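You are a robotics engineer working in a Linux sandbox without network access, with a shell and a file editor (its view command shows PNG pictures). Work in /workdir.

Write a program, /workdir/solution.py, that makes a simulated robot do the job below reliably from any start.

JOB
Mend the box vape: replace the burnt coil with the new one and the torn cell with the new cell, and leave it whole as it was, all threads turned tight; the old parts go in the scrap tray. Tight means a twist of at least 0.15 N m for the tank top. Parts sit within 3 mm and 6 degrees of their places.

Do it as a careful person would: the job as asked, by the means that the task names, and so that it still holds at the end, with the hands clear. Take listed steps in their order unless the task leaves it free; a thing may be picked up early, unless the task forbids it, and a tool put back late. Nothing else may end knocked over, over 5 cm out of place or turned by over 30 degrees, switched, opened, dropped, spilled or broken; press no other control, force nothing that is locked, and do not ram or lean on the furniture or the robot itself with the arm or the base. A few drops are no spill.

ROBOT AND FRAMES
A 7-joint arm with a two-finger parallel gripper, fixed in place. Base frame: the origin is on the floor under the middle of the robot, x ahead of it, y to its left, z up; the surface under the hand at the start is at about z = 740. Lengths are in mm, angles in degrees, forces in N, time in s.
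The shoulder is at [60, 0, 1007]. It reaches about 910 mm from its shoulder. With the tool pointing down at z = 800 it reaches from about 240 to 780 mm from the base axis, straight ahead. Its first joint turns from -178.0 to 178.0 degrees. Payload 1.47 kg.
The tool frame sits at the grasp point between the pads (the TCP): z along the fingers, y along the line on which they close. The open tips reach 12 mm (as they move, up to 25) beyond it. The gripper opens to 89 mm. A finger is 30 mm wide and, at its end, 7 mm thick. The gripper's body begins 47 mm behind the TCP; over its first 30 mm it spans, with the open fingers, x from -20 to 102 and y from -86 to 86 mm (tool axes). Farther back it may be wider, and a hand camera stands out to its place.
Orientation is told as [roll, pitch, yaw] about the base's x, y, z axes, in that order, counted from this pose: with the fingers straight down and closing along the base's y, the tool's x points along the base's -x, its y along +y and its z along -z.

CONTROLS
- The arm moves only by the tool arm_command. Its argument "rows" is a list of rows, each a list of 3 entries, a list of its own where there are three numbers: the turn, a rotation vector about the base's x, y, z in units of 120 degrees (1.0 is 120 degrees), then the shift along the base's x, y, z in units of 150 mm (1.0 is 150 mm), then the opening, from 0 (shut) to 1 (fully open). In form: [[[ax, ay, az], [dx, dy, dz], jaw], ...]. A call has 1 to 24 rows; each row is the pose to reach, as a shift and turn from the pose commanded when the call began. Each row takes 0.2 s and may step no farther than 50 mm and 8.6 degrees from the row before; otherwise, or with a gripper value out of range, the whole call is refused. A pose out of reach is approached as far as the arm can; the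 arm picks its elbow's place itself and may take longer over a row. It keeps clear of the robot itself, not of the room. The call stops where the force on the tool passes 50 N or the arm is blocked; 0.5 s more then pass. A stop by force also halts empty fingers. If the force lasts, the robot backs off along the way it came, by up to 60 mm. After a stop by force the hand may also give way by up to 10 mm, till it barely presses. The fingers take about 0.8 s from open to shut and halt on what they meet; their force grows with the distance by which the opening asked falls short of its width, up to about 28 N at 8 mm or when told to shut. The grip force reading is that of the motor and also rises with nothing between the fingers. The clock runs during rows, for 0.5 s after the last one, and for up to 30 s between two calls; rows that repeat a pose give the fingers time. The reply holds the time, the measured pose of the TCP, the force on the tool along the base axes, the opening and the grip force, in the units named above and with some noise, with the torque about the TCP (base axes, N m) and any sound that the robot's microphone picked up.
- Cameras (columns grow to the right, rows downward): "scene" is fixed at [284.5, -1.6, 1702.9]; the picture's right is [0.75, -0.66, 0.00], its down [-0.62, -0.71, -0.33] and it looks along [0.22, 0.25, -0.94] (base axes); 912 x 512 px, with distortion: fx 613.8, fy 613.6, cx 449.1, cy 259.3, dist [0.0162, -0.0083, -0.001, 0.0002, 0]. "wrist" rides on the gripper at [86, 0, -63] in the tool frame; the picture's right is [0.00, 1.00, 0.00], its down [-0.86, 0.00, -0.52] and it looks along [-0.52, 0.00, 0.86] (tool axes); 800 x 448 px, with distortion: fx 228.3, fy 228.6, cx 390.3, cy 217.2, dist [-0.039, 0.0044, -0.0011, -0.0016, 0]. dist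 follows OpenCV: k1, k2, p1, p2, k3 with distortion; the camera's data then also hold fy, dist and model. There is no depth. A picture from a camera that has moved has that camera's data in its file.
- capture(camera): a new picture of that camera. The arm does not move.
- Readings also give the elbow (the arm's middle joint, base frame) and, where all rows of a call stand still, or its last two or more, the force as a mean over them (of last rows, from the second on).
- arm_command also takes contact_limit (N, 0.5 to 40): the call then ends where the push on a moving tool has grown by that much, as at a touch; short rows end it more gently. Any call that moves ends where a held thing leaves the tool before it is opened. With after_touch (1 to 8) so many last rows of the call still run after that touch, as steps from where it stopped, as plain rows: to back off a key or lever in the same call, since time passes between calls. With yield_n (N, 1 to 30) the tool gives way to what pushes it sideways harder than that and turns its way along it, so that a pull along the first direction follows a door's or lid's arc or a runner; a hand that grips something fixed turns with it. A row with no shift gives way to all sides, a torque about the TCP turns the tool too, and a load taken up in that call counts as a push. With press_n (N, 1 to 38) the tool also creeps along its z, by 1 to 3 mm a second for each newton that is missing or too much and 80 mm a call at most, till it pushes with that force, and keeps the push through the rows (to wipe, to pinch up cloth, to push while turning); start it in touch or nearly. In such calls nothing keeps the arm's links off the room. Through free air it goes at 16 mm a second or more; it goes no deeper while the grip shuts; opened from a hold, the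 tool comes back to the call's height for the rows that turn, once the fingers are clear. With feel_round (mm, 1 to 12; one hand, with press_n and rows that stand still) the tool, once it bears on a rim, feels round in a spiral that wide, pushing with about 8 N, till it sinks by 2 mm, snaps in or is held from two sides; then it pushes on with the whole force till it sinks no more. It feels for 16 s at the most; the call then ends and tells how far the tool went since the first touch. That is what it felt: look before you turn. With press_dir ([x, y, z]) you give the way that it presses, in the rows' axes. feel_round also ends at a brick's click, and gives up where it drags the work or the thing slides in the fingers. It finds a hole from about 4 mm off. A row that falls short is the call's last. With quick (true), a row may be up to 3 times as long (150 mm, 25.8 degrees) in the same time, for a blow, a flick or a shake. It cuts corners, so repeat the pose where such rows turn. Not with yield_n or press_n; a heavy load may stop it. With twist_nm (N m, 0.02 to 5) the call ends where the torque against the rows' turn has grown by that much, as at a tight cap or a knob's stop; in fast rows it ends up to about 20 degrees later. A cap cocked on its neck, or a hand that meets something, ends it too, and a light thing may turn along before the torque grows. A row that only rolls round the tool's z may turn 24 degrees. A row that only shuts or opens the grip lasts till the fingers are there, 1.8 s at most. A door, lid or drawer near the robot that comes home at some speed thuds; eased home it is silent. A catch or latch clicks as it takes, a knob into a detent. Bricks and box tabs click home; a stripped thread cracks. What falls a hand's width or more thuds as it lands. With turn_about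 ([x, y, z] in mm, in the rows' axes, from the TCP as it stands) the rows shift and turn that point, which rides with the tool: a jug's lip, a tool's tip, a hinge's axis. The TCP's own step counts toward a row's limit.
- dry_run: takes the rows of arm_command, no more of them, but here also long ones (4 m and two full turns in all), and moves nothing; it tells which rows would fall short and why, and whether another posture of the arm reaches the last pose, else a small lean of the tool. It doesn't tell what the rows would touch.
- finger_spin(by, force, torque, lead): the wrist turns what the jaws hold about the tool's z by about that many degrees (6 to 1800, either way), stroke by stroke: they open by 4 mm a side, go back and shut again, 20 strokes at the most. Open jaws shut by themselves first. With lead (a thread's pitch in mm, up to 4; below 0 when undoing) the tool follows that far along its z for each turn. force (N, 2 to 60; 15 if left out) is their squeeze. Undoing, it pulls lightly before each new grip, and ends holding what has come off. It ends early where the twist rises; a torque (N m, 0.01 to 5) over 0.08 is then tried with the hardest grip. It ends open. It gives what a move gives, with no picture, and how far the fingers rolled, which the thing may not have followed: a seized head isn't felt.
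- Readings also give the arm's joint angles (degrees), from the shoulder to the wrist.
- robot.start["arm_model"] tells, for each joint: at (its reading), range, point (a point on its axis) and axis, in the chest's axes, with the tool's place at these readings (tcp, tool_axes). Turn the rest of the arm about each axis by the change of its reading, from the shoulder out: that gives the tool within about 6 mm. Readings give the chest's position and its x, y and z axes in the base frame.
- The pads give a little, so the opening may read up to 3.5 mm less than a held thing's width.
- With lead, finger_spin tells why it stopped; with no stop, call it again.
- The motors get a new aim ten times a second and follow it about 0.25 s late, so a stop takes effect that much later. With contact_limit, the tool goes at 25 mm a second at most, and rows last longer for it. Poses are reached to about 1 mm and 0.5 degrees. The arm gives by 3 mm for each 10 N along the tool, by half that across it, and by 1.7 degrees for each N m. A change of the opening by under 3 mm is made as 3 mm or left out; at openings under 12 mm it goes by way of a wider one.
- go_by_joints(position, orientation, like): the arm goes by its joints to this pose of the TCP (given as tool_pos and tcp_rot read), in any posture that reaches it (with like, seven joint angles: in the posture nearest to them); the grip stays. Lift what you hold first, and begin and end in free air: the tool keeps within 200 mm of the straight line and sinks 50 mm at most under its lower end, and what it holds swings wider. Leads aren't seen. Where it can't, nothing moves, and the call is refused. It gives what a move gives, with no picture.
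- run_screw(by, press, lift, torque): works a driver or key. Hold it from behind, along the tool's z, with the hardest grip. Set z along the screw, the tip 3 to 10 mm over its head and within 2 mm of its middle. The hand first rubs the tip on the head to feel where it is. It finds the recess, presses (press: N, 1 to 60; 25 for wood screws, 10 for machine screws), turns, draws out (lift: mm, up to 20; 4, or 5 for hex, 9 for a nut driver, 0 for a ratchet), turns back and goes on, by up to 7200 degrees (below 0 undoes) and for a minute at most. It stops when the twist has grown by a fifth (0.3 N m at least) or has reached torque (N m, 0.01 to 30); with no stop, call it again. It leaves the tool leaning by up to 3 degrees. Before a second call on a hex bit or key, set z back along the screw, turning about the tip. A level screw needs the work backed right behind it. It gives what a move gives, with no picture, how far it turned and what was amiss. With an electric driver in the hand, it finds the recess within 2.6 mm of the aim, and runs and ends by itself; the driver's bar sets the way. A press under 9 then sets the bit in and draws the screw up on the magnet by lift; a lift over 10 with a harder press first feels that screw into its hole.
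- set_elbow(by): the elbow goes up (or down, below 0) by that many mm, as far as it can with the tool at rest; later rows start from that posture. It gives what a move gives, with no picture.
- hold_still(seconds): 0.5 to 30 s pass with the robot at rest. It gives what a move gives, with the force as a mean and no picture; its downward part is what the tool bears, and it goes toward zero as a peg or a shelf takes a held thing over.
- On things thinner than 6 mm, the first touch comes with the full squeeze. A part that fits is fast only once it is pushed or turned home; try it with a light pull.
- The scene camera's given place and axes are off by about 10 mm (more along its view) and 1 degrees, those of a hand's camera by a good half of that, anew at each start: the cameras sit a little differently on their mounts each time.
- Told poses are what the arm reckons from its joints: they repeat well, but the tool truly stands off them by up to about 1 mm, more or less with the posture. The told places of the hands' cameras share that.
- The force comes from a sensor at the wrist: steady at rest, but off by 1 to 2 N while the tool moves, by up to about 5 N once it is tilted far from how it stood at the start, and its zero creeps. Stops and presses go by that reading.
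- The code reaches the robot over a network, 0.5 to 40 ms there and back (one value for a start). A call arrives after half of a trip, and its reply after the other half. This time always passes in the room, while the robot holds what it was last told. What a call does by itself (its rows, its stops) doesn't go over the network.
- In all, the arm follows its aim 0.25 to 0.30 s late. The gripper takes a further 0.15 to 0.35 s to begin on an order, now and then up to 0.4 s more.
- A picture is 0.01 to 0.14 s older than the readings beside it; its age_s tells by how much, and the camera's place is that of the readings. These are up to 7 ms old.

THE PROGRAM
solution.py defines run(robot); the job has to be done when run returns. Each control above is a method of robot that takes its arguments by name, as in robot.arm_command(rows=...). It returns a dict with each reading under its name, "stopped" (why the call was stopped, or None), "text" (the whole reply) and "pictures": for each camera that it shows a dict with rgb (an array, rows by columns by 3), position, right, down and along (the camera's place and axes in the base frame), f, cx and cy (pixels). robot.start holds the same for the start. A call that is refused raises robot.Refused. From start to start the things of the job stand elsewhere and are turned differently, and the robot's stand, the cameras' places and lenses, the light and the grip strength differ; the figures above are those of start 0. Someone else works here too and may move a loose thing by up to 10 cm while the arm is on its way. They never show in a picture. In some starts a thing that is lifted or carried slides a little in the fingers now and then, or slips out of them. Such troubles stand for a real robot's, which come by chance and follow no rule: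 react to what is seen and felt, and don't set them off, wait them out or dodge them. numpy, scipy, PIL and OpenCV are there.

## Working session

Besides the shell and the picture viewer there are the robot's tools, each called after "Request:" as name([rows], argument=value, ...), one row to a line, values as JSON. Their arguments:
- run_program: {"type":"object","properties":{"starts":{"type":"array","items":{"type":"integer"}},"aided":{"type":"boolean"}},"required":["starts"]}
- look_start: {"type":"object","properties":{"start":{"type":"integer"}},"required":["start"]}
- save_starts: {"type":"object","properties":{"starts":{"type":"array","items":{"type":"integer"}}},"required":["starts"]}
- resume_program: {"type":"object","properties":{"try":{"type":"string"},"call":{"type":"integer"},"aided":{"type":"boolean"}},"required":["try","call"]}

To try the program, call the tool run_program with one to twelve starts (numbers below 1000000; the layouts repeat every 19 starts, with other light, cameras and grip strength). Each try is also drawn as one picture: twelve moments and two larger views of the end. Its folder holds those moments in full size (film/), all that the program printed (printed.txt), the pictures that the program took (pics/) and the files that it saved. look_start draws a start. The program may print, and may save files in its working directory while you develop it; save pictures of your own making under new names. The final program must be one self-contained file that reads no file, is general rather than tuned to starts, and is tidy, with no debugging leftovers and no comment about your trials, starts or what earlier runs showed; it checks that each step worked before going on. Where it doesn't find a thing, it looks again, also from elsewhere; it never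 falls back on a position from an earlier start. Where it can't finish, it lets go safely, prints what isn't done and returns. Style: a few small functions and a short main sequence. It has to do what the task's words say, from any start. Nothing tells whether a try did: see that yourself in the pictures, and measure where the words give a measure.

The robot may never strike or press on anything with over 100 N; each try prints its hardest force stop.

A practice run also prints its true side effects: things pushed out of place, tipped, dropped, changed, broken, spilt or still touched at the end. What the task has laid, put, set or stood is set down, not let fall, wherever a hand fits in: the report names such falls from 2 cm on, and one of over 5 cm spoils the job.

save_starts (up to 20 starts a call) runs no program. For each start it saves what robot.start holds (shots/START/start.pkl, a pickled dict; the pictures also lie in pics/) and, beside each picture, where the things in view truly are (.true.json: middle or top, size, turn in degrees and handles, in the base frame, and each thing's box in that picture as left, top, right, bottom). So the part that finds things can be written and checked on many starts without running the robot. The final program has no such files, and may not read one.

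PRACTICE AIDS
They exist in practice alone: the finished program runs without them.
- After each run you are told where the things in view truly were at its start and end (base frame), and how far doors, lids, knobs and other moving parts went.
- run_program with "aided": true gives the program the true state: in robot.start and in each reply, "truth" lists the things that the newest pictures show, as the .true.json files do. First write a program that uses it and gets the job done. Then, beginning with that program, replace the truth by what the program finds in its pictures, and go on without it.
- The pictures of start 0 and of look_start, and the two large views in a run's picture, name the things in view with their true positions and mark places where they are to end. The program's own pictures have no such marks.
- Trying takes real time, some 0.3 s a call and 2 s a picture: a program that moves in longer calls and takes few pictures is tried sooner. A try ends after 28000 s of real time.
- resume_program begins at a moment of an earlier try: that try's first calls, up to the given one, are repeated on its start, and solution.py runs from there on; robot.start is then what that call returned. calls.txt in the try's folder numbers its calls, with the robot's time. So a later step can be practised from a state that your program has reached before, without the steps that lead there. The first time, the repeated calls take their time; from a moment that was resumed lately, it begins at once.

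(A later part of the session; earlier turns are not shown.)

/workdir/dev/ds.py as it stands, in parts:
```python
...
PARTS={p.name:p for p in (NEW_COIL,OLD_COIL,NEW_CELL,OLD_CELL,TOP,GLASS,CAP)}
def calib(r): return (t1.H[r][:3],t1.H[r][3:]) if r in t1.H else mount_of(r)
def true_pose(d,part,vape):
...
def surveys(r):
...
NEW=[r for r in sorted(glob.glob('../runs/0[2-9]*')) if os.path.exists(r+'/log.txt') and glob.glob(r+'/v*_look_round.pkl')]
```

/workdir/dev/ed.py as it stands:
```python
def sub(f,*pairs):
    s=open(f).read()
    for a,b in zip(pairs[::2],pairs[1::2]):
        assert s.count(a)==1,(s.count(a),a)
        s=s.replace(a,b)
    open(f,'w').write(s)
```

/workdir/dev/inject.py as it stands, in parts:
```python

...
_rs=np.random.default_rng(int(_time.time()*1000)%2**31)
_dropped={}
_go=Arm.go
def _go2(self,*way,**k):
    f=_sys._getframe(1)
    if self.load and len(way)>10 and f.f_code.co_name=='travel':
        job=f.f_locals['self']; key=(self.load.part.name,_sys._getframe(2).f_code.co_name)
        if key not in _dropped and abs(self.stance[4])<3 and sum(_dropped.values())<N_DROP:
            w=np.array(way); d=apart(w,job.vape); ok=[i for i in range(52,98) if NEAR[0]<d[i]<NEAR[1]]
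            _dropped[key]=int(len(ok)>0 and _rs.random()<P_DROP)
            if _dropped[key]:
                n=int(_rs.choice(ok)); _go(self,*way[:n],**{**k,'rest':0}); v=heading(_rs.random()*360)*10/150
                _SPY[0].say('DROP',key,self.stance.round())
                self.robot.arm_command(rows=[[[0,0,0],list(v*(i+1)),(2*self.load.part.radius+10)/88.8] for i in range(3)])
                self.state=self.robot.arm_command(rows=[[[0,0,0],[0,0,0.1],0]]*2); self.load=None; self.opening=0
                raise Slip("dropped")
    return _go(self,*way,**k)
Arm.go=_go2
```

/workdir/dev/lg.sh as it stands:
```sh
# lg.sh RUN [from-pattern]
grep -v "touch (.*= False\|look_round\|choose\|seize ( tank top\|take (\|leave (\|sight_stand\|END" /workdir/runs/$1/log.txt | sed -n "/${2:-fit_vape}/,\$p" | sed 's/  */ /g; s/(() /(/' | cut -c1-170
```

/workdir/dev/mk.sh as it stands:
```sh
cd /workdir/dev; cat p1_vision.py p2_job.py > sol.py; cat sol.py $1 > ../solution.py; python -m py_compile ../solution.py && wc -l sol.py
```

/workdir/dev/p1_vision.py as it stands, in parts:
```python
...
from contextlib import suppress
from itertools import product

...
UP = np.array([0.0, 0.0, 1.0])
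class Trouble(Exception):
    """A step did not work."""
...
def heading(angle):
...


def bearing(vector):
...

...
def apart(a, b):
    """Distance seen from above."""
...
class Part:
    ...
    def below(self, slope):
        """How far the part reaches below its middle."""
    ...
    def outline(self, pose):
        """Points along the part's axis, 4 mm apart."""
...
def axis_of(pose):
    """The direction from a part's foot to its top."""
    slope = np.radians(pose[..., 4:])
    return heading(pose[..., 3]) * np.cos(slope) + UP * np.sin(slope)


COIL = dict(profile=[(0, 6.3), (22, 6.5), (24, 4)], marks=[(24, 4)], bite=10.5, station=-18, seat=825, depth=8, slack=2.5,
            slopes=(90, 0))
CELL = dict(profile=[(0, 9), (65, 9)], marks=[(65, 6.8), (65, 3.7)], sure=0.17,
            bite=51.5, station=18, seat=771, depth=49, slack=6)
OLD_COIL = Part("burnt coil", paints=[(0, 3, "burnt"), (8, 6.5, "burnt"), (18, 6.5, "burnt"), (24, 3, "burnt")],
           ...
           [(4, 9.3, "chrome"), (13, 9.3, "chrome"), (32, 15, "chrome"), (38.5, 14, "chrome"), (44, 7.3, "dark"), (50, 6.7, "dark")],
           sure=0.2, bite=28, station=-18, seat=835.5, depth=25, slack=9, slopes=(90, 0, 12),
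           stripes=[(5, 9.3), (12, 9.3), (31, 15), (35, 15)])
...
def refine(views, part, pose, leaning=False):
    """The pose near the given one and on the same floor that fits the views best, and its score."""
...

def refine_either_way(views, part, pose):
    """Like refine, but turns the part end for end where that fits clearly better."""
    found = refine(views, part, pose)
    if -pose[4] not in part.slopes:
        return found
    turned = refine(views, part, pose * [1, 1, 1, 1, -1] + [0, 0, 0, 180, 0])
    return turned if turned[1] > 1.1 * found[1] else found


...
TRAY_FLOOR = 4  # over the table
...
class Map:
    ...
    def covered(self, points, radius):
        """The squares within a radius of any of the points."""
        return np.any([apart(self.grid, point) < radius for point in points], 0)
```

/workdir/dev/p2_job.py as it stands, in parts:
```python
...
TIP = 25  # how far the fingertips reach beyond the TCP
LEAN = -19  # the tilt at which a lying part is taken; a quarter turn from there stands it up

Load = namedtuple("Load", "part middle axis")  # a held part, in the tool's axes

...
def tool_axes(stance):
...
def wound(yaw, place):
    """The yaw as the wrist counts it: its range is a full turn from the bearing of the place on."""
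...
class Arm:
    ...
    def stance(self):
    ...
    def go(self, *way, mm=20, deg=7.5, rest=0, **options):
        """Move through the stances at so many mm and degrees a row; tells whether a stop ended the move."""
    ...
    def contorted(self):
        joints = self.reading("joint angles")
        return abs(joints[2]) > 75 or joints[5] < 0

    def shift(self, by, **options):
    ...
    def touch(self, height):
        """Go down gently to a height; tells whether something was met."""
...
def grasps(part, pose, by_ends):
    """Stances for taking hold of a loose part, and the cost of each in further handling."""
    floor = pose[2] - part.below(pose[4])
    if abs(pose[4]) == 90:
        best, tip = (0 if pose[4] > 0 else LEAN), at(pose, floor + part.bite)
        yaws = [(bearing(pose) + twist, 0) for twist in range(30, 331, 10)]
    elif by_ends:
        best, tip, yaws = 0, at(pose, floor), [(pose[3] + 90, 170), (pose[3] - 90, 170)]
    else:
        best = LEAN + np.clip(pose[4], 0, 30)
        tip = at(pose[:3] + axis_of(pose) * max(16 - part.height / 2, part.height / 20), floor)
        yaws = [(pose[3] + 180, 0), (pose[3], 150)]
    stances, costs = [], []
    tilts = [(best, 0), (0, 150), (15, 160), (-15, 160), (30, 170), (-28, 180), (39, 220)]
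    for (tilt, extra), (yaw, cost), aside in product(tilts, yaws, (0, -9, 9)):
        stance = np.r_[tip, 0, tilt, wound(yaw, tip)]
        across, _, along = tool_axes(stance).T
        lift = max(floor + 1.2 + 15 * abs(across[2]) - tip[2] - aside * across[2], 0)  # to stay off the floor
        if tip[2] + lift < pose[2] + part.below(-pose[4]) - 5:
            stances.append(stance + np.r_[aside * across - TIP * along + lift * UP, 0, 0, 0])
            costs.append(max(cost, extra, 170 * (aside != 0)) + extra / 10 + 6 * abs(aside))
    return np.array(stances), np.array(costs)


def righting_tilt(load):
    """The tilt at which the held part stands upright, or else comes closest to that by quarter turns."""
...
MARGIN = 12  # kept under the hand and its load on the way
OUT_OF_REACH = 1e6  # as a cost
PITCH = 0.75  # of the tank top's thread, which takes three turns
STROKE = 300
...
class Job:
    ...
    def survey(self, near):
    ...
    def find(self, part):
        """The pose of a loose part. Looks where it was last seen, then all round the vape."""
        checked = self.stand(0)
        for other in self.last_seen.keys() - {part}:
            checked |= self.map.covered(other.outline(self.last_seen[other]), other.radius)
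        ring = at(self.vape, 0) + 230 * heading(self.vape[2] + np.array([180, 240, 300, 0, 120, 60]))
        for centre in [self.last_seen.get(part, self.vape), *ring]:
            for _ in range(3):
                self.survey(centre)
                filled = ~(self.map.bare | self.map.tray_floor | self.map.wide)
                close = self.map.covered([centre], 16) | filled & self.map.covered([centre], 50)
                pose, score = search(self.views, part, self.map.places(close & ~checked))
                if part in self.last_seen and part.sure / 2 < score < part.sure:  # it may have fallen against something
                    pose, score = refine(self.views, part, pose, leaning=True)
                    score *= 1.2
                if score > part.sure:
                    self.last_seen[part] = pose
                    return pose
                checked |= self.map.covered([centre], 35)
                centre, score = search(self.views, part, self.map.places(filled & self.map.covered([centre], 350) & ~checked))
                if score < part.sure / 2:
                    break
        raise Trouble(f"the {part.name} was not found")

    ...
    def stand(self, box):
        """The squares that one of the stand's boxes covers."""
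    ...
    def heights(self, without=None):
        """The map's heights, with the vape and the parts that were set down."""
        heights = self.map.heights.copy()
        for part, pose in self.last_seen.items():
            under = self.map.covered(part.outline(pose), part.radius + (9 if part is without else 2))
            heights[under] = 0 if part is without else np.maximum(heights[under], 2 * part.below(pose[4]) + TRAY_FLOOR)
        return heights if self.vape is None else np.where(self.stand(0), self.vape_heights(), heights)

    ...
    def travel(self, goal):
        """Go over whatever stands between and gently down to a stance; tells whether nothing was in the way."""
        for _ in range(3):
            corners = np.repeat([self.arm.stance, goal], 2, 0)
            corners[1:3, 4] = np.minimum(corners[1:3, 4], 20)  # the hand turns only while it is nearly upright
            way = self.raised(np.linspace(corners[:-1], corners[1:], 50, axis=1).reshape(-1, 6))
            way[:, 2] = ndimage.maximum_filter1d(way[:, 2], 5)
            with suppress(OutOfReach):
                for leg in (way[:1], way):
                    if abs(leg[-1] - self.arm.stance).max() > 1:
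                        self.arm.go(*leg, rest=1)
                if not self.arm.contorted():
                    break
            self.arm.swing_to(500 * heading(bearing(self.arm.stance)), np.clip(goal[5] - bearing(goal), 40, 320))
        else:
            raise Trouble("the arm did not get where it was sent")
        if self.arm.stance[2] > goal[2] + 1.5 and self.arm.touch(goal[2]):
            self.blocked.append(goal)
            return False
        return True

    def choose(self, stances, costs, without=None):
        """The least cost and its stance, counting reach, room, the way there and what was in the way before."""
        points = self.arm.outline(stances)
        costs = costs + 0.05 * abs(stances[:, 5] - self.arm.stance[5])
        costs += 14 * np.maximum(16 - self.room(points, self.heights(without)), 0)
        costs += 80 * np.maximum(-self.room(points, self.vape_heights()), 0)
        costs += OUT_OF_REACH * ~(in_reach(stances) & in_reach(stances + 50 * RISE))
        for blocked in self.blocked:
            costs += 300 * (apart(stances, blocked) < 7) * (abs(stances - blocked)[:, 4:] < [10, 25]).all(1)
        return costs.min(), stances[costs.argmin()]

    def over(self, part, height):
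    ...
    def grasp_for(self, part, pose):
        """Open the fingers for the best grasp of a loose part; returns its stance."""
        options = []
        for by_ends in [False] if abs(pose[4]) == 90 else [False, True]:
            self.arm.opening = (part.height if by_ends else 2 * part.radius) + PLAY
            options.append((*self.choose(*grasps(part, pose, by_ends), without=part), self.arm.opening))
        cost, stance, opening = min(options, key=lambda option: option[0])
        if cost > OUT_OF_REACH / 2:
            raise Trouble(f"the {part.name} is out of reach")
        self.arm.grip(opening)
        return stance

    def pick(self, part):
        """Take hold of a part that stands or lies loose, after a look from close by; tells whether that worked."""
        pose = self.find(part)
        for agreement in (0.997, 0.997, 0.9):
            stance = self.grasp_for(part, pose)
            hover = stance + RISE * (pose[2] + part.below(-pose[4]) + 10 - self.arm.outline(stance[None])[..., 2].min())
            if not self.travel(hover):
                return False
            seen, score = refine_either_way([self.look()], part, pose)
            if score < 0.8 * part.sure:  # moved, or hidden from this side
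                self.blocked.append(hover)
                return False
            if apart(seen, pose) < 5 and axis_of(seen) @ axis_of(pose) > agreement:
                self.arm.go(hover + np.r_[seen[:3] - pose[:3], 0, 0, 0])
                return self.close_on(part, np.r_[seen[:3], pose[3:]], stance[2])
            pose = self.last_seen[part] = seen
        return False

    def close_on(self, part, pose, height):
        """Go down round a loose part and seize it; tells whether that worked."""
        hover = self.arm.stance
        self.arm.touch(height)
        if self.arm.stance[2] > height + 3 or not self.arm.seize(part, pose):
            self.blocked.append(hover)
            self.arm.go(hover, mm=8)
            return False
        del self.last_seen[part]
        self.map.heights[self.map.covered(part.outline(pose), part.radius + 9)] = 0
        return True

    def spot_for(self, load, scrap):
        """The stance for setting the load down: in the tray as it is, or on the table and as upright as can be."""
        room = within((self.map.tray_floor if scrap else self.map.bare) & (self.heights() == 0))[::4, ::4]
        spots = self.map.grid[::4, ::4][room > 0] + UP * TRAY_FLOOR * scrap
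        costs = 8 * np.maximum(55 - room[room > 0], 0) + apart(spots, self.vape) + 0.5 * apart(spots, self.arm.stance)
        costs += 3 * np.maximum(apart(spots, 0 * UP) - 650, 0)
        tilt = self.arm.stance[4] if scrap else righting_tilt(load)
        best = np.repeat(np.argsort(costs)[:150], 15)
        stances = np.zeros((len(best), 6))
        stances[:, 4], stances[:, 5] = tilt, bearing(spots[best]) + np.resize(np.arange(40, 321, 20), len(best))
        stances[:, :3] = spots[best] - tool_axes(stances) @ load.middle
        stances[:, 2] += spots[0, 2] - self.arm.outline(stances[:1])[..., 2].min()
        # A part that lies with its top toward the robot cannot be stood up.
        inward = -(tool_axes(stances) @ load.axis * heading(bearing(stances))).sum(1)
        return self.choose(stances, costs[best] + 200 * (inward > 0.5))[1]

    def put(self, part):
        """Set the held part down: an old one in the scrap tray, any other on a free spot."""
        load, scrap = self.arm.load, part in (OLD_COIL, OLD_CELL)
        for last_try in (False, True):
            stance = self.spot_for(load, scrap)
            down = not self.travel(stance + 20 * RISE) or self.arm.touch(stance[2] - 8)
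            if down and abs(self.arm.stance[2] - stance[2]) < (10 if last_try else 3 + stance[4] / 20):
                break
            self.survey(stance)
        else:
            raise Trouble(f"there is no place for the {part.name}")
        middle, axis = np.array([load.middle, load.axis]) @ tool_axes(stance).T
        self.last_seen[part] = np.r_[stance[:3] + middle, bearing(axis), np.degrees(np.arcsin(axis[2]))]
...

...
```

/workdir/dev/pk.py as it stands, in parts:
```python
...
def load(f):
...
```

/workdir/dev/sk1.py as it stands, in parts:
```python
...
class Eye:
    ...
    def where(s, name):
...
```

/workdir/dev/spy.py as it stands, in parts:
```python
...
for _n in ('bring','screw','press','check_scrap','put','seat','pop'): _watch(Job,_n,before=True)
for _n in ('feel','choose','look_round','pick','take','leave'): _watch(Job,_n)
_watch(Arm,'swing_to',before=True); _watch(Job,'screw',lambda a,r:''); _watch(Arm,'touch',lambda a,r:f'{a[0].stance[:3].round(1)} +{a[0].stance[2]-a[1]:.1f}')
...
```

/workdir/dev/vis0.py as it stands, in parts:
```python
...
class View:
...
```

```bash
cd /workdir/dev; cat crops.py; cat ov.py; cat > t17.py <<'EOF'
# end-for-end scores of lying parts: survey and hover
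from ds import *
import multiprocessing as mp
cv2.setNumThreads(1)
def one(job):
    r,fs,name=job; part=PARTS[name]; vape,m=calib(r); D=[load(f) for f in fs]; V=[View(d['pic'],m) for d in D]
    tp=true_pose(D[-1],part,vape)
    a=refine(V,part,tp.copy()); b=refine(V,part,tp+[0,0,0,180,0])
    return name,r[8:],os.path.basename(fs[0])[:4],len(fs),round(float(apart(tp,np.mean([d['pos'] for d in D],0)))),round(a[1],2),round(b[1],2),round(float(apart(a[0],tp)),1),round(float(apart(b[0],tp)),1),tp[:2].round()
if __name__=='__main__':
    jobs=[]
    for name in sys.argv[1:]:
        part=PARTS[name]
        for r in NEW:
            seen=set()
            for fs in surveys(r)+[[f] for f in sorted(glob.glob(r+'/v*_pick.pkl'))]:
                d=pickle.load(open(fs[-1],'rb')); tp=true_pose(d,part,None)
                if tp is None or abs(tp[4])>45 or apart(tp,np.array(d['pos']))>(70 if len(fs)>1 else 40): continue
                key=(tuple(tp[:2]//5),len(fs))
                if key not in seen: seen.add(key); jobs.append((r,fs,name))
    for x in mp.Pool(2).map(one,jobs,1): print(*x)
EOF
time python t17.py "new coil" "new cell" "cell cap"
```

```text
from sol import *; from pk import *; import re,sys
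def mount_of(r):
    l=[l for l in open(r+'/log.txt') if 'fit_vape' in l][-1]; b=re.findall(r'\[([^\]]*)\]',l.split('=',2)[2]); return np.array(b[0].split(),float),np.array(b[1].split(),float)
def crop(d,m,c,R=26,sc=5):
    v=View(d['pic'],m); im=cv2.undistort(d['pic']['rgb'],v.lens,np.array(d['pic']['dist'])); u=v.pixels(np.array(c,float))
    return cv2.resize(cv2.getRectSubPix(im,(2*R,2*R),(float(u[0]),float(u[1]))),None,fx=sc,fy=sc,interpolation=cv2.INTER_CUBIC)[::-1,::-1]
def pics(r,a,b): return [load(glob.glob(f'{r}/v{i:03d}_*.pkl')[0]) for i in range(a,b)]
if __name__=='__main__':
    ims=[]
    for r,a,n in (('029_start9',27,'new coil'),('027_start0',27,'new coil'),('029_start16',95,'burnt coil'),('029_start10',77,'burnt coil'),('029_start10',77,'torn cell')):
        r='../runs/'+r; m=mount_of(r)[1]
        for d in pics(r,a,a+5): ims.append(crop(d,m,d['truth'][n]['centre']) if 'coil' in n else crop(d,m,d['truth'][n]['centre'],43,3))
    mont(ims,5,'/tmp/a.png')
from ds import *
def overlay(d,m,part,p,R=40,sc=5):
    v=View(d['pic'],m); im=np.ascontiguousarray(crop(d,m,p[:3],R,sc)[::-1,::-1]); u=v.pixels(p[:3])
    s=unit(v.place-p[:3]); ax=axis_of(p); sd=unit(np.cross(ax,s)); F=np.array([np.cross(sd,ax),sd,ax]); row=int(round(np.degrees(np.arcsin(s@ax))/10))+9
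    P=p[:3]+part.edges[part.edges_seen[row],0]@F; f=v.follows(P,part.edges[part.edges_seen[row],1]@F)
    for q,g in zip(v.pixels(P),f): cv2.circle(im,tuple(int(x) for x in ((q-u)+R)*sc),2,(0,255,0) if g>.25 else (255,0,0),-1)
    return im[::-1,::-1]
if __name__=='__main__':
    R=pickle.load(open('/tmp/R.pkl','rb')); n=sys.argv[1]; part=PARTS[n]; ims=[]
    T=[x for x in R if x[2]==n and x[3] and x[6] is not None and x[5]<60 and x[7][4]==0]
    for r,f,_,ok,s,dist,p,tp,ev in T[:int(sys.argv[2])]:
        for d in pics(r,int(f[1:]),int(f[1:])+3): ims.append(overlay(d,calib(r)[1],part,p))
    mont(ims,3,'/tmp/b.png')
new coil 029_start9 v027 5 4 0.13 0.12 5.3 6.4 [433. 336.]
new coil 034_start47 v032 5 5 0.29 0.12 1.5 1.2 [433. 336.]
new coil 034_start47 v037 1 13 0.23 0.15 1.0 3.5 [433. 336.]
new coil 037_start9 v027 5 4 0.22 0.11 0.6 6.5 [433. 336.]
new coil 037_start9 v032 1 12 0.16 0.17 1.3 6.3 [433. 336.]
new cell 029_start16 v071 5 3 0.52 0.3 0.4 8.3 [417. 335.]
new cell 029_start16 v077 5 3 0.49 0.46 1.8 0.6 [453. 183.]
new cell 029_start16 v076 1 5 0.29 0.12 1.7 3.0 [417. 335.]
new cell 029_start16 v082 1 12 0.28 0.22 2.3 4.7 [453. 183.]
new cell 034_start54 v060 5 3 0.54 0.31 1.4 8.5 [417. 335.]
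new cell 034_start54 v068 5 38 0.47 0.53 1.9 2.0 [428. 371.]
new cell 034_start54 v082 5 32 0.52 0.56 1.7 1.8 [417. 404.]
new cell 034_start54 v065 1 11 0.27 0.25 2.6 7.9 [417. 335.]
new cell 034_start54 v073 1 11 0.37 0.12 5.0 3.0 [428. 371.]
new cell 034_start54 v087 1 12 0.39 0.14 2.5 2.7 [417. 404.]
new cell 037_start8 v066 5 63 0.24 0.54 6.9 1.3 [454. 365.]
new cell 037_start8 v074 5 20 0.54 0.35 1.2 1.7 [471. 276.]
new cell 037_start8 v080 5 74 0.24 0.53 7.8 0.5 [401. 273.]
new cell 037_start8 v071 1 14 0.22 0.3 4.4 2.3 [454. 365.]
new cell 037_start8 v085 1 21 0.14 0.47 1.0 0.4 [401. 273.]
cell cap 037_start9 v083 5 24 0.45 0.54 0.9 0.8 [525. 220.]
cell cap 037_start9 v091 5 4 0.58 0.62 0.9 0.6 [493. 152.]
cell cap 037_start9 v097 5 4 0.45 0.5 0.8 0.4 [429. 217.]
cell cap 037_start9 v111 5 4 0.38 0.51 1.0 0.3 [477. 154.]
cell cap 037_start9 v117 5 5 0.52 0.55 1.1 1.1 [412. 203.]
cell cap 037_start9 v125 5 3 0.55 0.58 1.0 1.3 [510. 217.]
cell cap 037_start9 v088 1 6 0.42 0.41 1.1 1.3 [525. 220.]
cell cap 037_start9 v096 1 9 0.39 0.38 0.8 1.5 [493. 152.]
cell cap 037_start9 v102 1 15 0.38 0.42 4.8 4.2 [429. 217.]
cell cap 037_start9 v116 1 16 0.34 0.32 3.6 4.7 [477. 154.]
cell cap 037_start9 v122 1 4 0.31 0.33 2.7 1.5 [412. 203.]
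cell cap 037_start9 v130 1 1 0.4 0.35 0.9 2.3 [510. 217.]
real	0m15.043s
user	0m17.945s
sys	0m1.824s
```

```bash
cd /workdir/dev; cp p1_vision.py p1_037.py; cp p2_job.py p2_037.py; cat > e22.py <<'EOF'
from ed import sub
sub('p1_vision.py',
'sure=0.2, bite=28','sure=0.15, bite=28',
'''def refine_either_way(views, part, pose):
    """Like refine, but turns the part end for end where that fits clearly better."""
    found = refine(views, part, pose)
    if -pose[4] not in part.slopes:
        return found
    turned = refine(views, part, pose * [1, 1, 1, 1, -1] + [0, 0, 0, 180, 0])
    return turned if turned[1] > 1.1 * found[1] else found
''','''def refine_either_way(views, part, pose):
    """Like refine, but turns the part end for end where that fits clearly better."""
    found = refine(views, part, pose)
    if -pose[4] not in part.slopes:
        return found
    turned = refine(views, part, end_for_end(pose))
    return turned if turned[1] > 1.3 * found[1] else found
''',
'''    return heading(pose[..., 3]) * np.cos(slope) + UP * np.sin(slope)

''','''    return heading(pose[..., 3]) * np.cos(slope) + UP * np.sin(slope)


def end_for_end(pose):
    return pose * [1, 1, 1, 1, -1] + [0, 0, 0, 180, 0]

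''',
'''        return np.any([apart(self.grid, point) < radius for point in points], 0)
''','''        return np.any([apart(self.grid, point) < radius for point in points], 0)

    def taken_by(self, part, pose):
        """The squares that a loose part fills, on the open table together with its shadow."""
        return self.covered(part.outline(pose), part.radius + np.where(self.plates < 0.2, 22, 9))
''')
sub('p2_job.py',
'''        return abs(joints[2]) > 75 or joints[5] < 0
''','''        return abs(joints[2]) > 75 or joints[5] < 0 and abs(self.stance[4]) < 10
''',
'''[(pose[3] + 90, 170), (pose[3] - 90, 170)]''','''[(pose[3] + 90, REGRASP), (pose[3] - 90, REGRASP)]''',
'''(pose[3], 150)]''','''(pose[3], REGRASP)]''',
'''    tilts = [(best, 0), (0, 150), (15, 160), (-15, 160), (30, 170), (-28, 180), (39, 220)]
''','''    tilts = [(best, 0), (0, 1), (15, 10), (-15, 10), (30, 20), (-28, 30), (39, 70)]
''',
'''            costs.append(max(cost, extra, 170 * (aside != 0)) + extra / 10 + 6 * abs(aside))
''','''            costs.append((REGRASP if extra or aside else cost) + extra + 6 * abs(aside))
''',
'''a quarter turn from there stands it up
''','''a quarter turn from there stands it up
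REGRASP, BLOCKED, OUT_OF_REACH = 400, 500, 1e6  # as costs
''',
'''OUT_OF_REACH = 1e6  # as a cost
''','',
'''        checked = self.stand(0)
''','''        checked = self.stand(0) | (apart(self.map.grid, 0 * UP) > 830)
''',
'''        for part, pose in self.last_seen.items():
            under = self.map.covered(part.outline(pose), part.radius + (9 if part is without else 2))
            heights[under] = 0 if part is without else np.maximum(heights[under], 2 * part.below(pose[4]) + TRAY_FLOOR)
''','''        if without:
            heights[self.map.taken_by(without, self.last_seen[without])] = 0
        for part, pose in self.last_seen.items():
            under = self.map.covered(part.outline(pose), part.radius + 2) & (part is not without)
            heights[under] = np.maximum(heights[under], 2 * part.below(pose[4]) + TRAY_FLOOR)
''',
'''        else:
            raise Trouble("the arm did not get where it was sent")
        if self.arm.stance[2] > goal[2] + 1.5 and self.arm.touch(goal[2]):
            self.blocked.append(goal)
            return False
        return True

    def choose(self, stances, costs, without=None):
        """The least cost and its stance, counting reach, room, the way there and what was in the way before."""
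        points = self.arm.outline(stances)
        costs = costs + 0.05 * abs(stances[:, 5] - self.arm.stance[5])
''','''        if apart(self.arm.stance, goal) > 5 or self.arm.stance[2] > goal[2] + 1.5 and self.arm.touch(goal[2]):
            self.blocked.append(goal)
            return False
        return True

    def rate(self, stances, without=None):
        """The cost of each stance, counting reach, room, the way there and what was in the way before."""
        points = self.arm.outline(stances)
        costs = 0.05 * abs(stances[:, 5] - self.arm.stance[5])
''',
'''            costs += 300 * (apart(stances, blocked) < 7) * (abs(stances - blocked)[:, 4:] < [10, 25]).all(1)
        return costs.min(), stances[costs.argmin()]
''','''            costs += BLOCKED * (apart(stances, blocked) < 7) * (abs(stances - blocked)[:, 4:] < [10, 25]).all(1)
        return costs
''',
'''            options.append((*self.choose(*grasps(part, pose, by_ends), without=part), self.arm.opening))
''','''            stances, costs = grasps(part, pose, by_ends)
            options += zip(costs + self.rate(stances, without=part), stances, repeat(self.arm.opening))
''',
'''        for agreement in (0.997, 0.997, 0.9):
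''','''        for _ in range(2):
''',
'''            if score < 0.8 * part.sure:  # moved, or hidden from this side
                self.blocked.append(hover)
                return False
            if apart(seen, pose) < 5 and axis_of(seen) @ axis_of(pose) > agreement:
                self.arm.go(hover + np.r_[seen[:3] - pose[:3], 0, 0, 0])
                return self.close_on(part, np.r_[seen[:3], pose[3:]], stance[2])
            pose = self.last_seen[part] = seen
        return False
''','''            if score < 0.7 * part.sure or apart(seen, pose) > 12:  # moved, or hidden from this side
                break
            if axis_of(seen) @ axis_of(pose) > 0:
                return self.close_on(part, pose, stance[2])
            pose = self.last_seen[part] = end_for_end(pose)
        self.blocked.append(hover)
        return False
''',
'''        self.map.heights[self.map.covered(part.outline(pose), part.radius + 9)] = 0
''','''        self.map.heights[self.map.taken_by(part, pose)] = 0
''',
'''        tilt = self.arm.stance[4] if scrap else righting_tilt(load)
''','''        tilt = self.arm.stance[4] if scrap or load.axis[1] else righting_tilt(load)
''',
'''        # A part that lies with its top toward the robot cannot be stood up.
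        inward = -(tool_axes(stances) @ load.axis * heading(bearing(stances))).sum(1)
        return self.choose(stances, costs[best] + 200 * (inward > 0.5))[1]
''','''        costs, axes = costs[best] + self.rate(stances), tool_axes(stances) @ load.axis
        if not scrap and axes[0, 2] < 0.5:  # it will lie, so there must be room for the grasp that stands it up
            again = np.c_[spots[best] + 30 * UP, np.tile([0, LEAN], (len(best), 1)), wound(bearing(axes) + 180, stances)]
            costs += self.rate(again) / 2
        return stances[costs.argmin()]
''',
'''            if down and abs(self.arm.stance[2] - stance[2]) < (10 if last_try else 3 + stance[4] / 20):
''','''            if down and abs(self.arm.stance - stance)[:3].max() < (10 if last_try else 3 + stance[4] / 20):
''',
'''        for last_try in (False, True):''','''        for last_try in (False, False, True):''')
sub('p1_vision.py','from itertools import product','from itertools import product, repeat')
sub('spy.py',"('feel','choose','look_round'","('feel','grasp_for','spot_for','look_round'")
EOF
python e22.py; sh mk.sh; cat t10.py; sh lg.sh 037_start1 "DROP ('burnt" | head -50
```

```text
1068 sol.py
from crops import *
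import time
def job_of(r,first):
    vape,m=mount_of(r); ds=pics(r,first,first+5); d=ds[-1]
    class R: start=dict(tool_pos=d['pos'],tcp_rot=d['rot'],grip_width=88)
    j=Job(R); j.vape,j.mount=vape,m; j.views=[View(d['pic'],m) for d in ds]; j.map=Map(vape); j.map.update(j.views,at(vape,740))
    j.arm.grip=lambda o:setattr(j.arm,'opening',o)
    return j,ds
if __name__=='__main__':
    j,ds=job_of('../runs/'+sys.argv[1],2); print(j.vape)
    F=about_z(j.vape[2])
    for part,slope,hd in ((CAP,90,0),(NEW_COIL,90,0),(NEW_COIL,0,0),(NEW_CELL,0,0),(GLASS,0,90),(TOP,12,0)):
        for x,gap in ((-43,11),(-18,1),(-18,12),(20,1),(20,25)):
          for side in (1,-1):
            ext=part.radius if slope==90 or hd==0 else part.height/2
            p=np.r_[at(j.vape,740+part.below(slope))+F@[x,side*(27+ext+gap),0],j.vape[2]+hd,slope]
            j.last_seen={part:p}; t=time.time()
            try: s=j.grasp_for(part,p)
            except Trouble as e: print(part.name,slope,x,side,gap,e); continue
            tip=s[:3]+TIP*tool_axes(s)[:,2]
            print(f'{part.name:10s} slope {slope} x {x} side {side} gap {gap}: tilt {s[4]:.0f} yaw-rel {(s[5]-j.vape[2]-side*90+180)%360-180:.0f} off {((tip-p[:3])@F).round()[:2]} open {j.arm.opening} room {j.room(j.arm.outline(s[None]),j.heights(part))[0]:.0f} {j.room(j.arm.outline(s[None]),j.vape_heights())[0]:.0f} {time.time()-t:.1f}s')
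#128 t=209.5 v28 DROP ('burnt coil', 'put') [669. 22. 889. 0. 0. 90.]
#129 t=210.7 v28 heard: thud
#130 t=212.2 v28 MOVED burnt coil [552.0, 23.0, 747.0] -> [530.0, 12.0, 747.0] tilt 90 yaw 27.0 -153.0 w 0.0 tcp [644.1 3.7 904.2]
#141 t=228.1 v33 search (burnt coil [224]) = ([635.5 -43.8 746.5 3.7 0. ] 0.11) err [105.5 -55.8 -0.5] tilt 90
#141 t=228.1 v33 search (burnt coil [2553]) = ([530.8 11.8 746.5 115.1 0. ] 0.31) err [ 0.8 -0.2 -0.5] tilt 90
#142 t=232.1 v33 >> swing_to ( [499.9 -9.2 -0. ] 320.00)
#154 t=250.1 v38 search (burnt coil [80]) = ([529.6 12.1 746.5 117.2 0. ] 0.40) err [-0.4 0.1 -0.5] tilt 90
#160 t=267.8 v39 refine (burnt coil [529.6 12.1 746.5 117.2 0. ]) = ([529.2 12.1 746.5 116.8 0. ] 0.24) err [-0.8 0.1 -0.5] tilt 90
#160 t=267.8 v39 refine (burnt coil [529.6 12.1 746.5 297.2 0. ]) = ([528.3 13.6 746.5 297.2 0. ] 0.25) err [-1.7 1.6 -0.5] tilt 90
#163 t=272.6 v39 held off burnt coil [-3.9 0.5 26.7]
#163 t=272.6 v39 seize ( burnt coil [529.2 12.1 746.5 117.2 0. ]) = True w 12.8 [-3.6 -0. 26.1]
#163 t=272.6 v39 pick ( burnt coil) = True 
#163 t=272.6 v39 >> put ( burnt coil)
#167 t=281.8 v39 touch ( 765.91) = True [642.7 -81.8 774.1] +8.2
#169 t=284.5 v39 >> bring ( new coil seat)
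#181 t=301.7 v44 search (new coil [21]) = ([641.4 61.7 746.5 204.1 0. ] 0.04) err [ 31.4 -85.3 -5.5] tilt 0
#181 t=301.7 v44 search (new coil [2158]) = ([611. 145.7 752. 0. 90. ] 0.35) err [ 1. -1.3 0. ] tilt 0
#191 t=317.2 v49 search (new coil [122]) = ([611. 146. 752. 0. 90.] 0.30) err [ 1. -1. 0.] tilt 0
#195 t=326.6 v50 refine (new coil [611. 146. 752. 0. 90.]) = ([610.5 145.9 752. 0. 90. ] 0.30) err [ 0.5 -1.1 0. ] tilt 0
#198 t=331.5 v50 seize ( new coil [610.5 145.9 752. 0. 90. ]) = True w 12.8 [ 0.5 -0. 23.2]
#198 t=331.5 v50 pick ( new coil) = True 
#198 t=331.5 v50 >> seat ( new coil)
#204 t=344.6 v50 touch ( 852.20) = True [670. 92.3 866.4] +14.2
#207 t=348.2 v50 touch ( 852.20) = True [670.3 92.8 860.5] +8.3
#212 t=355.7 v50 touch ( 870.00) = True [670.2 92. 872.5] +2.5
#213 t=356.5 v50 feel ( new coil) = -1.50 
#213 t=356.5 v50 >> bring ( tank glass seat)
#225 t=373.5 v55 search (tank glass [50]) = ([552.3 83.7 755. 0. 90. ] 0.54) err [ 0.3 -1.3 0. ] tilt 0
#229 t=382.4 v56 refine (tank glass [552.3 83.7 755. 0. 90. ]) = ([551.4 84.1 755. 0. 90. ] 0.52) err [-0.6 -0.9 0. ] tilt 0
#232 t=387.8 v56 seize ( tank glass [551.4 84.1 755. 0. 90. ]) = True w 30.4 [-0.3 -0. 19.5]
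#232 t=387.8 v56 pick ( tank glass) = True 
#232 t=387.8 v56 >> seat ( tank glass)
#238 t=401.6 v56 touch ( 856.50) = True [670.4 91. 864.8] +8.3
#243 t=410.4 v56 touch ( 881.00) = True [671.4 91.2 884. ] +3.0
#244 t=411.1 v56 feel ( tank glass) = -1.00 
#244 t=411.1 v56 >> bring ( tank top seat)
#246 t=414.4 v56 >> swing_to ( [499.5 21.5 0. ] 40.00)
#259 t=435.1 v61 search (tank top [48]) = ([567.7 2.8 766.8 0. 90. ] 0.61) err [ 0.7 -1.2 6.8] tilt 0
#263 t=445.2 v62 refine (tank top [567.7 2.8 766.8 0. 90. ]) = ([567.5 2.9 766.8 0. 90. ] 0.54) err [ 0.5 -1.1 6.8] tilt 0
#266 t=451.7 v62 pick ( tank top) = True 
#266 t=451.7 v62 >> seat ( tank top)
#268 t=455.1 v62 STOP stopped in row 10: the held thing left the tool; the commanded pose is now the measured one [633.2, 61.0, 900.7] [-0.3, -0.2, 0.0]
#268 t=455.1 v62 LOST tank top [589.0, 42.0, 754.0] tilt 78 tcp [633.2 61. 900.7]
#279 t=471.8 v67 search (tank top [145]) = ([583. 46.7 754.7 192.3 12. ] 0.21) err [-6. 4.7 0.7] tilt 78
#281 t=480.1 v67 >> swing_to ( [498.5 38.1 0. ] 187.89)
#286 t=491.7 v68 refine (tank top [583. 46.7 754.7 192.3 12. ]) = ([581.8 47. 754.7 185.3 12. ] 0.19) err [-7.2 5. 0.7] tilt 78
#289 t=496.2 v68 >> swing_to ( [498.4 40.3 0. ] 180.74)
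#292 t=503.9 v68 >> swing_to ( [498.4 40.5 0. ] 180.74)
#295 t=511.5 v68 >> swing_to ( [498.4 40.1 0. ] 180.74)
#298 t=516.5 v68 LAST time: 516.5 | tool_pos: [498.7, 40.5, 1060.0] | tcp_rot: [-0.2, 0.1, -174.6] | ft_force: [-0.3, 0.1, 0.3] | mean force: [-0.34, 0.03, 0.24] | moment
```

```bash
cd /workdir/dev; python - <<'EOF'
from ed import sub
sub('p2_job.py','''                break
            self.survey(stance)
''','''                break
            self.blocked.append(stance)
            self.survey(stance)
''')
sub('inject.py','''_dropped={}
''','''_dropped={}
_KEYS=[('tank top','put'),('tank glass','put'),('burnt coil','put'),('new coil','seat'),('tank glass','seat'),('tank top','seat'),('cell cap','put'),('torn cell','put'),('new cell','seat'),('cell cap','seat')]
_w=np.array([1,1,.4,2,1,1,1,.4,1.5,1]); _CHOSEN=[_KEYS[i] for i in _rs.choice(10,N_DROP,replace=False,p=_w/_w.sum())]
''','_rs.random()<P_DROP','key in _CHOSEN')
EOF
sh mk.sh; python t10.py 037_start1 | awk 'NR%2==1'; (cat sol.py spy.py; echo "N_DROP=3; NEAR=(40,130)"; cat inject.py) > ../solution.py; python -m py_compile ../solution.py
```

```text
1069 sol.py
[670.3  73.8 -90. ]
cell cap   slope 90 x -43 side -1 gap 11: tilt 39 yaw-rel -29 off [0. 0.] open 42.0 room 4 4 0.8s
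cell cap   slope 90 x -18 side -1 gap 1: tilt -15 yaw-rel 158 off [-3. -8.] open 42.0 room -6 -4 0.8s
cell cap   slope 90 x -18 side -1 gap 12: tilt -28 yaw-rel 158 off [0. 0.] open 42.0 room -8 4 0.9s
cell cap   slope 90 x 20 side -1 gap 1: tilt 30 yaw-rel -5 off [-1. -8.] open 42.0 room 4 4 0.8s
cell cap   slope 90 x 20 side -1 gap 25: tilt 30 yaw-rel -15 off [0. 0.] open 42.0 room 14 17 0.8s
new coil   slope 90 x -43 side -1 gap 11: tilt -15 yaw-rel 151 off [-4. -8.] open 27.0 room -8 6 0.8s
new coil   slope 90 x -18 side -1 gap 1: tilt 0 yaw-rel -2 off [0. 0.] open 27.0 room -12 -12 0.8s
new coil   slope 90 x -18 side -1 gap 12: tilt -15 yaw-rel 158 off [-3. -8.] open 27.0 room -8 4 0.8s
new coil   slope 90 x 20 side -1 gap 1: tilt 30 yaw-rel -5 off [-1. -8.] open 27.0 room -4 -4 0.8s
new coil   slope 90 x 20 side -1 gap 25: tilt 30 yaw-rel -15 off [-2. -8.] open 27.0 room 14 16 0.7s
new coil   slope 0 x -43 side -1 gap 11: tilt 39 yaw-rel 0 off [0. 7.] open 38.0 room -12 -12 1.1s
new coil   slope 0 x -18 side -1 gap 1: tilt 0 yaw-rel 0 off [-0. -9.] open 38.0 room -11 -11 1.0s
new coil   slope 0 x -18 side -1 gap 12: tilt 0 yaw-rel 0 off [0. 9.] open 38.0 room -12 -12 1.1s
new coil   slope 0 x 20 side -1 gap 1: tilt 0 yaw-rel 0 off [-0. -9.] open 38.0 room -11 -11 1.1s
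new coil   slope 0 x 20 side -1 gap 25: tilt 39 yaw-rel 0 off [0. 7.] open 38.0 room 8 9 1.1s
new cell   slope 0 x -43 side -1 gap 11: tilt 39 yaw-rel 0 off [0. 0.] open 79.0 room -6 -6 1.1s
new cell   slope 0 x -18 side -1 gap 1: tilt 0 yaw-rel 0 off [0. 0.] open 79.0 room -12 -12 1.1s
new cell   slope 0 x -18 side -1 gap 12: tilt 0 yaw-rel 0 off [0. 9.] open 79.0 room -8 -8 1.1s
new cell   slope 0 x 20 side -1 gap 1: tilt 15 yaw-rel 0 off [0. 0.] open 79.0 room -8 -8 1.1s
new cell   slope 0 x 20 side -1 gap 25: tilt 39 yaw-rel 0 off [0. 0.] open 79.0 room 6 14 1.1s
tank glass slope 0 x -43 side -1 gap 11: tilt 39 yaw-rel 0 off [-0. -5.] open 44.0 room -4 8 1.1s
tank glass slope 0 x -18 side -1 gap 1: tilt 39 yaw-rel 0 off [-0. -5.] open 44.0 room -8 -8 1.0s
tank glass slope 0 x -18 side -1 gap 12: tilt 39 yaw-rel 0 off [-0. -5.] open 44.0 room 4 8 1.0s
tank glass slope 0 x 20 side -1 gap 1: tilt 30 yaw-rel 0 off [-0. -6.] open 44.0 room 4 4 1.0s
tank glass slope 0 x 20 side -1 gap 25: tilt 39 yaw-rel 0 off [0. 2.] open 44.0 room 17 17 1.0s
tank top   slope 12 x -43 side -1 gap 11: tilt 39 yaw-rel 0 off [-0. -7.] open 67.5 room 8 8 1.1s
tank top   slope 12 x -18 side -1 gap 1: tilt 39 yaw-rel 0 off [-0. -7.] open 67.5 room -4 -4 1.2s
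tank top   slope 12 x -18 side -1 gap 12: tilt 39 yaw-rel 0 off [-0. -7.] open 67.5 room 8 8 1.1s
tank top   slope 12 x 20 side -1 gap 1: tilt 39 yaw-rel 0 off [0. 0.] open 67.5 room 4 4 1.2s
tank top   slope 12 x 20 side -1 gap 25: tilt 39 yaw-rel 0 off [-0. -7.] open 67.5 room 18 27 1.2s
```

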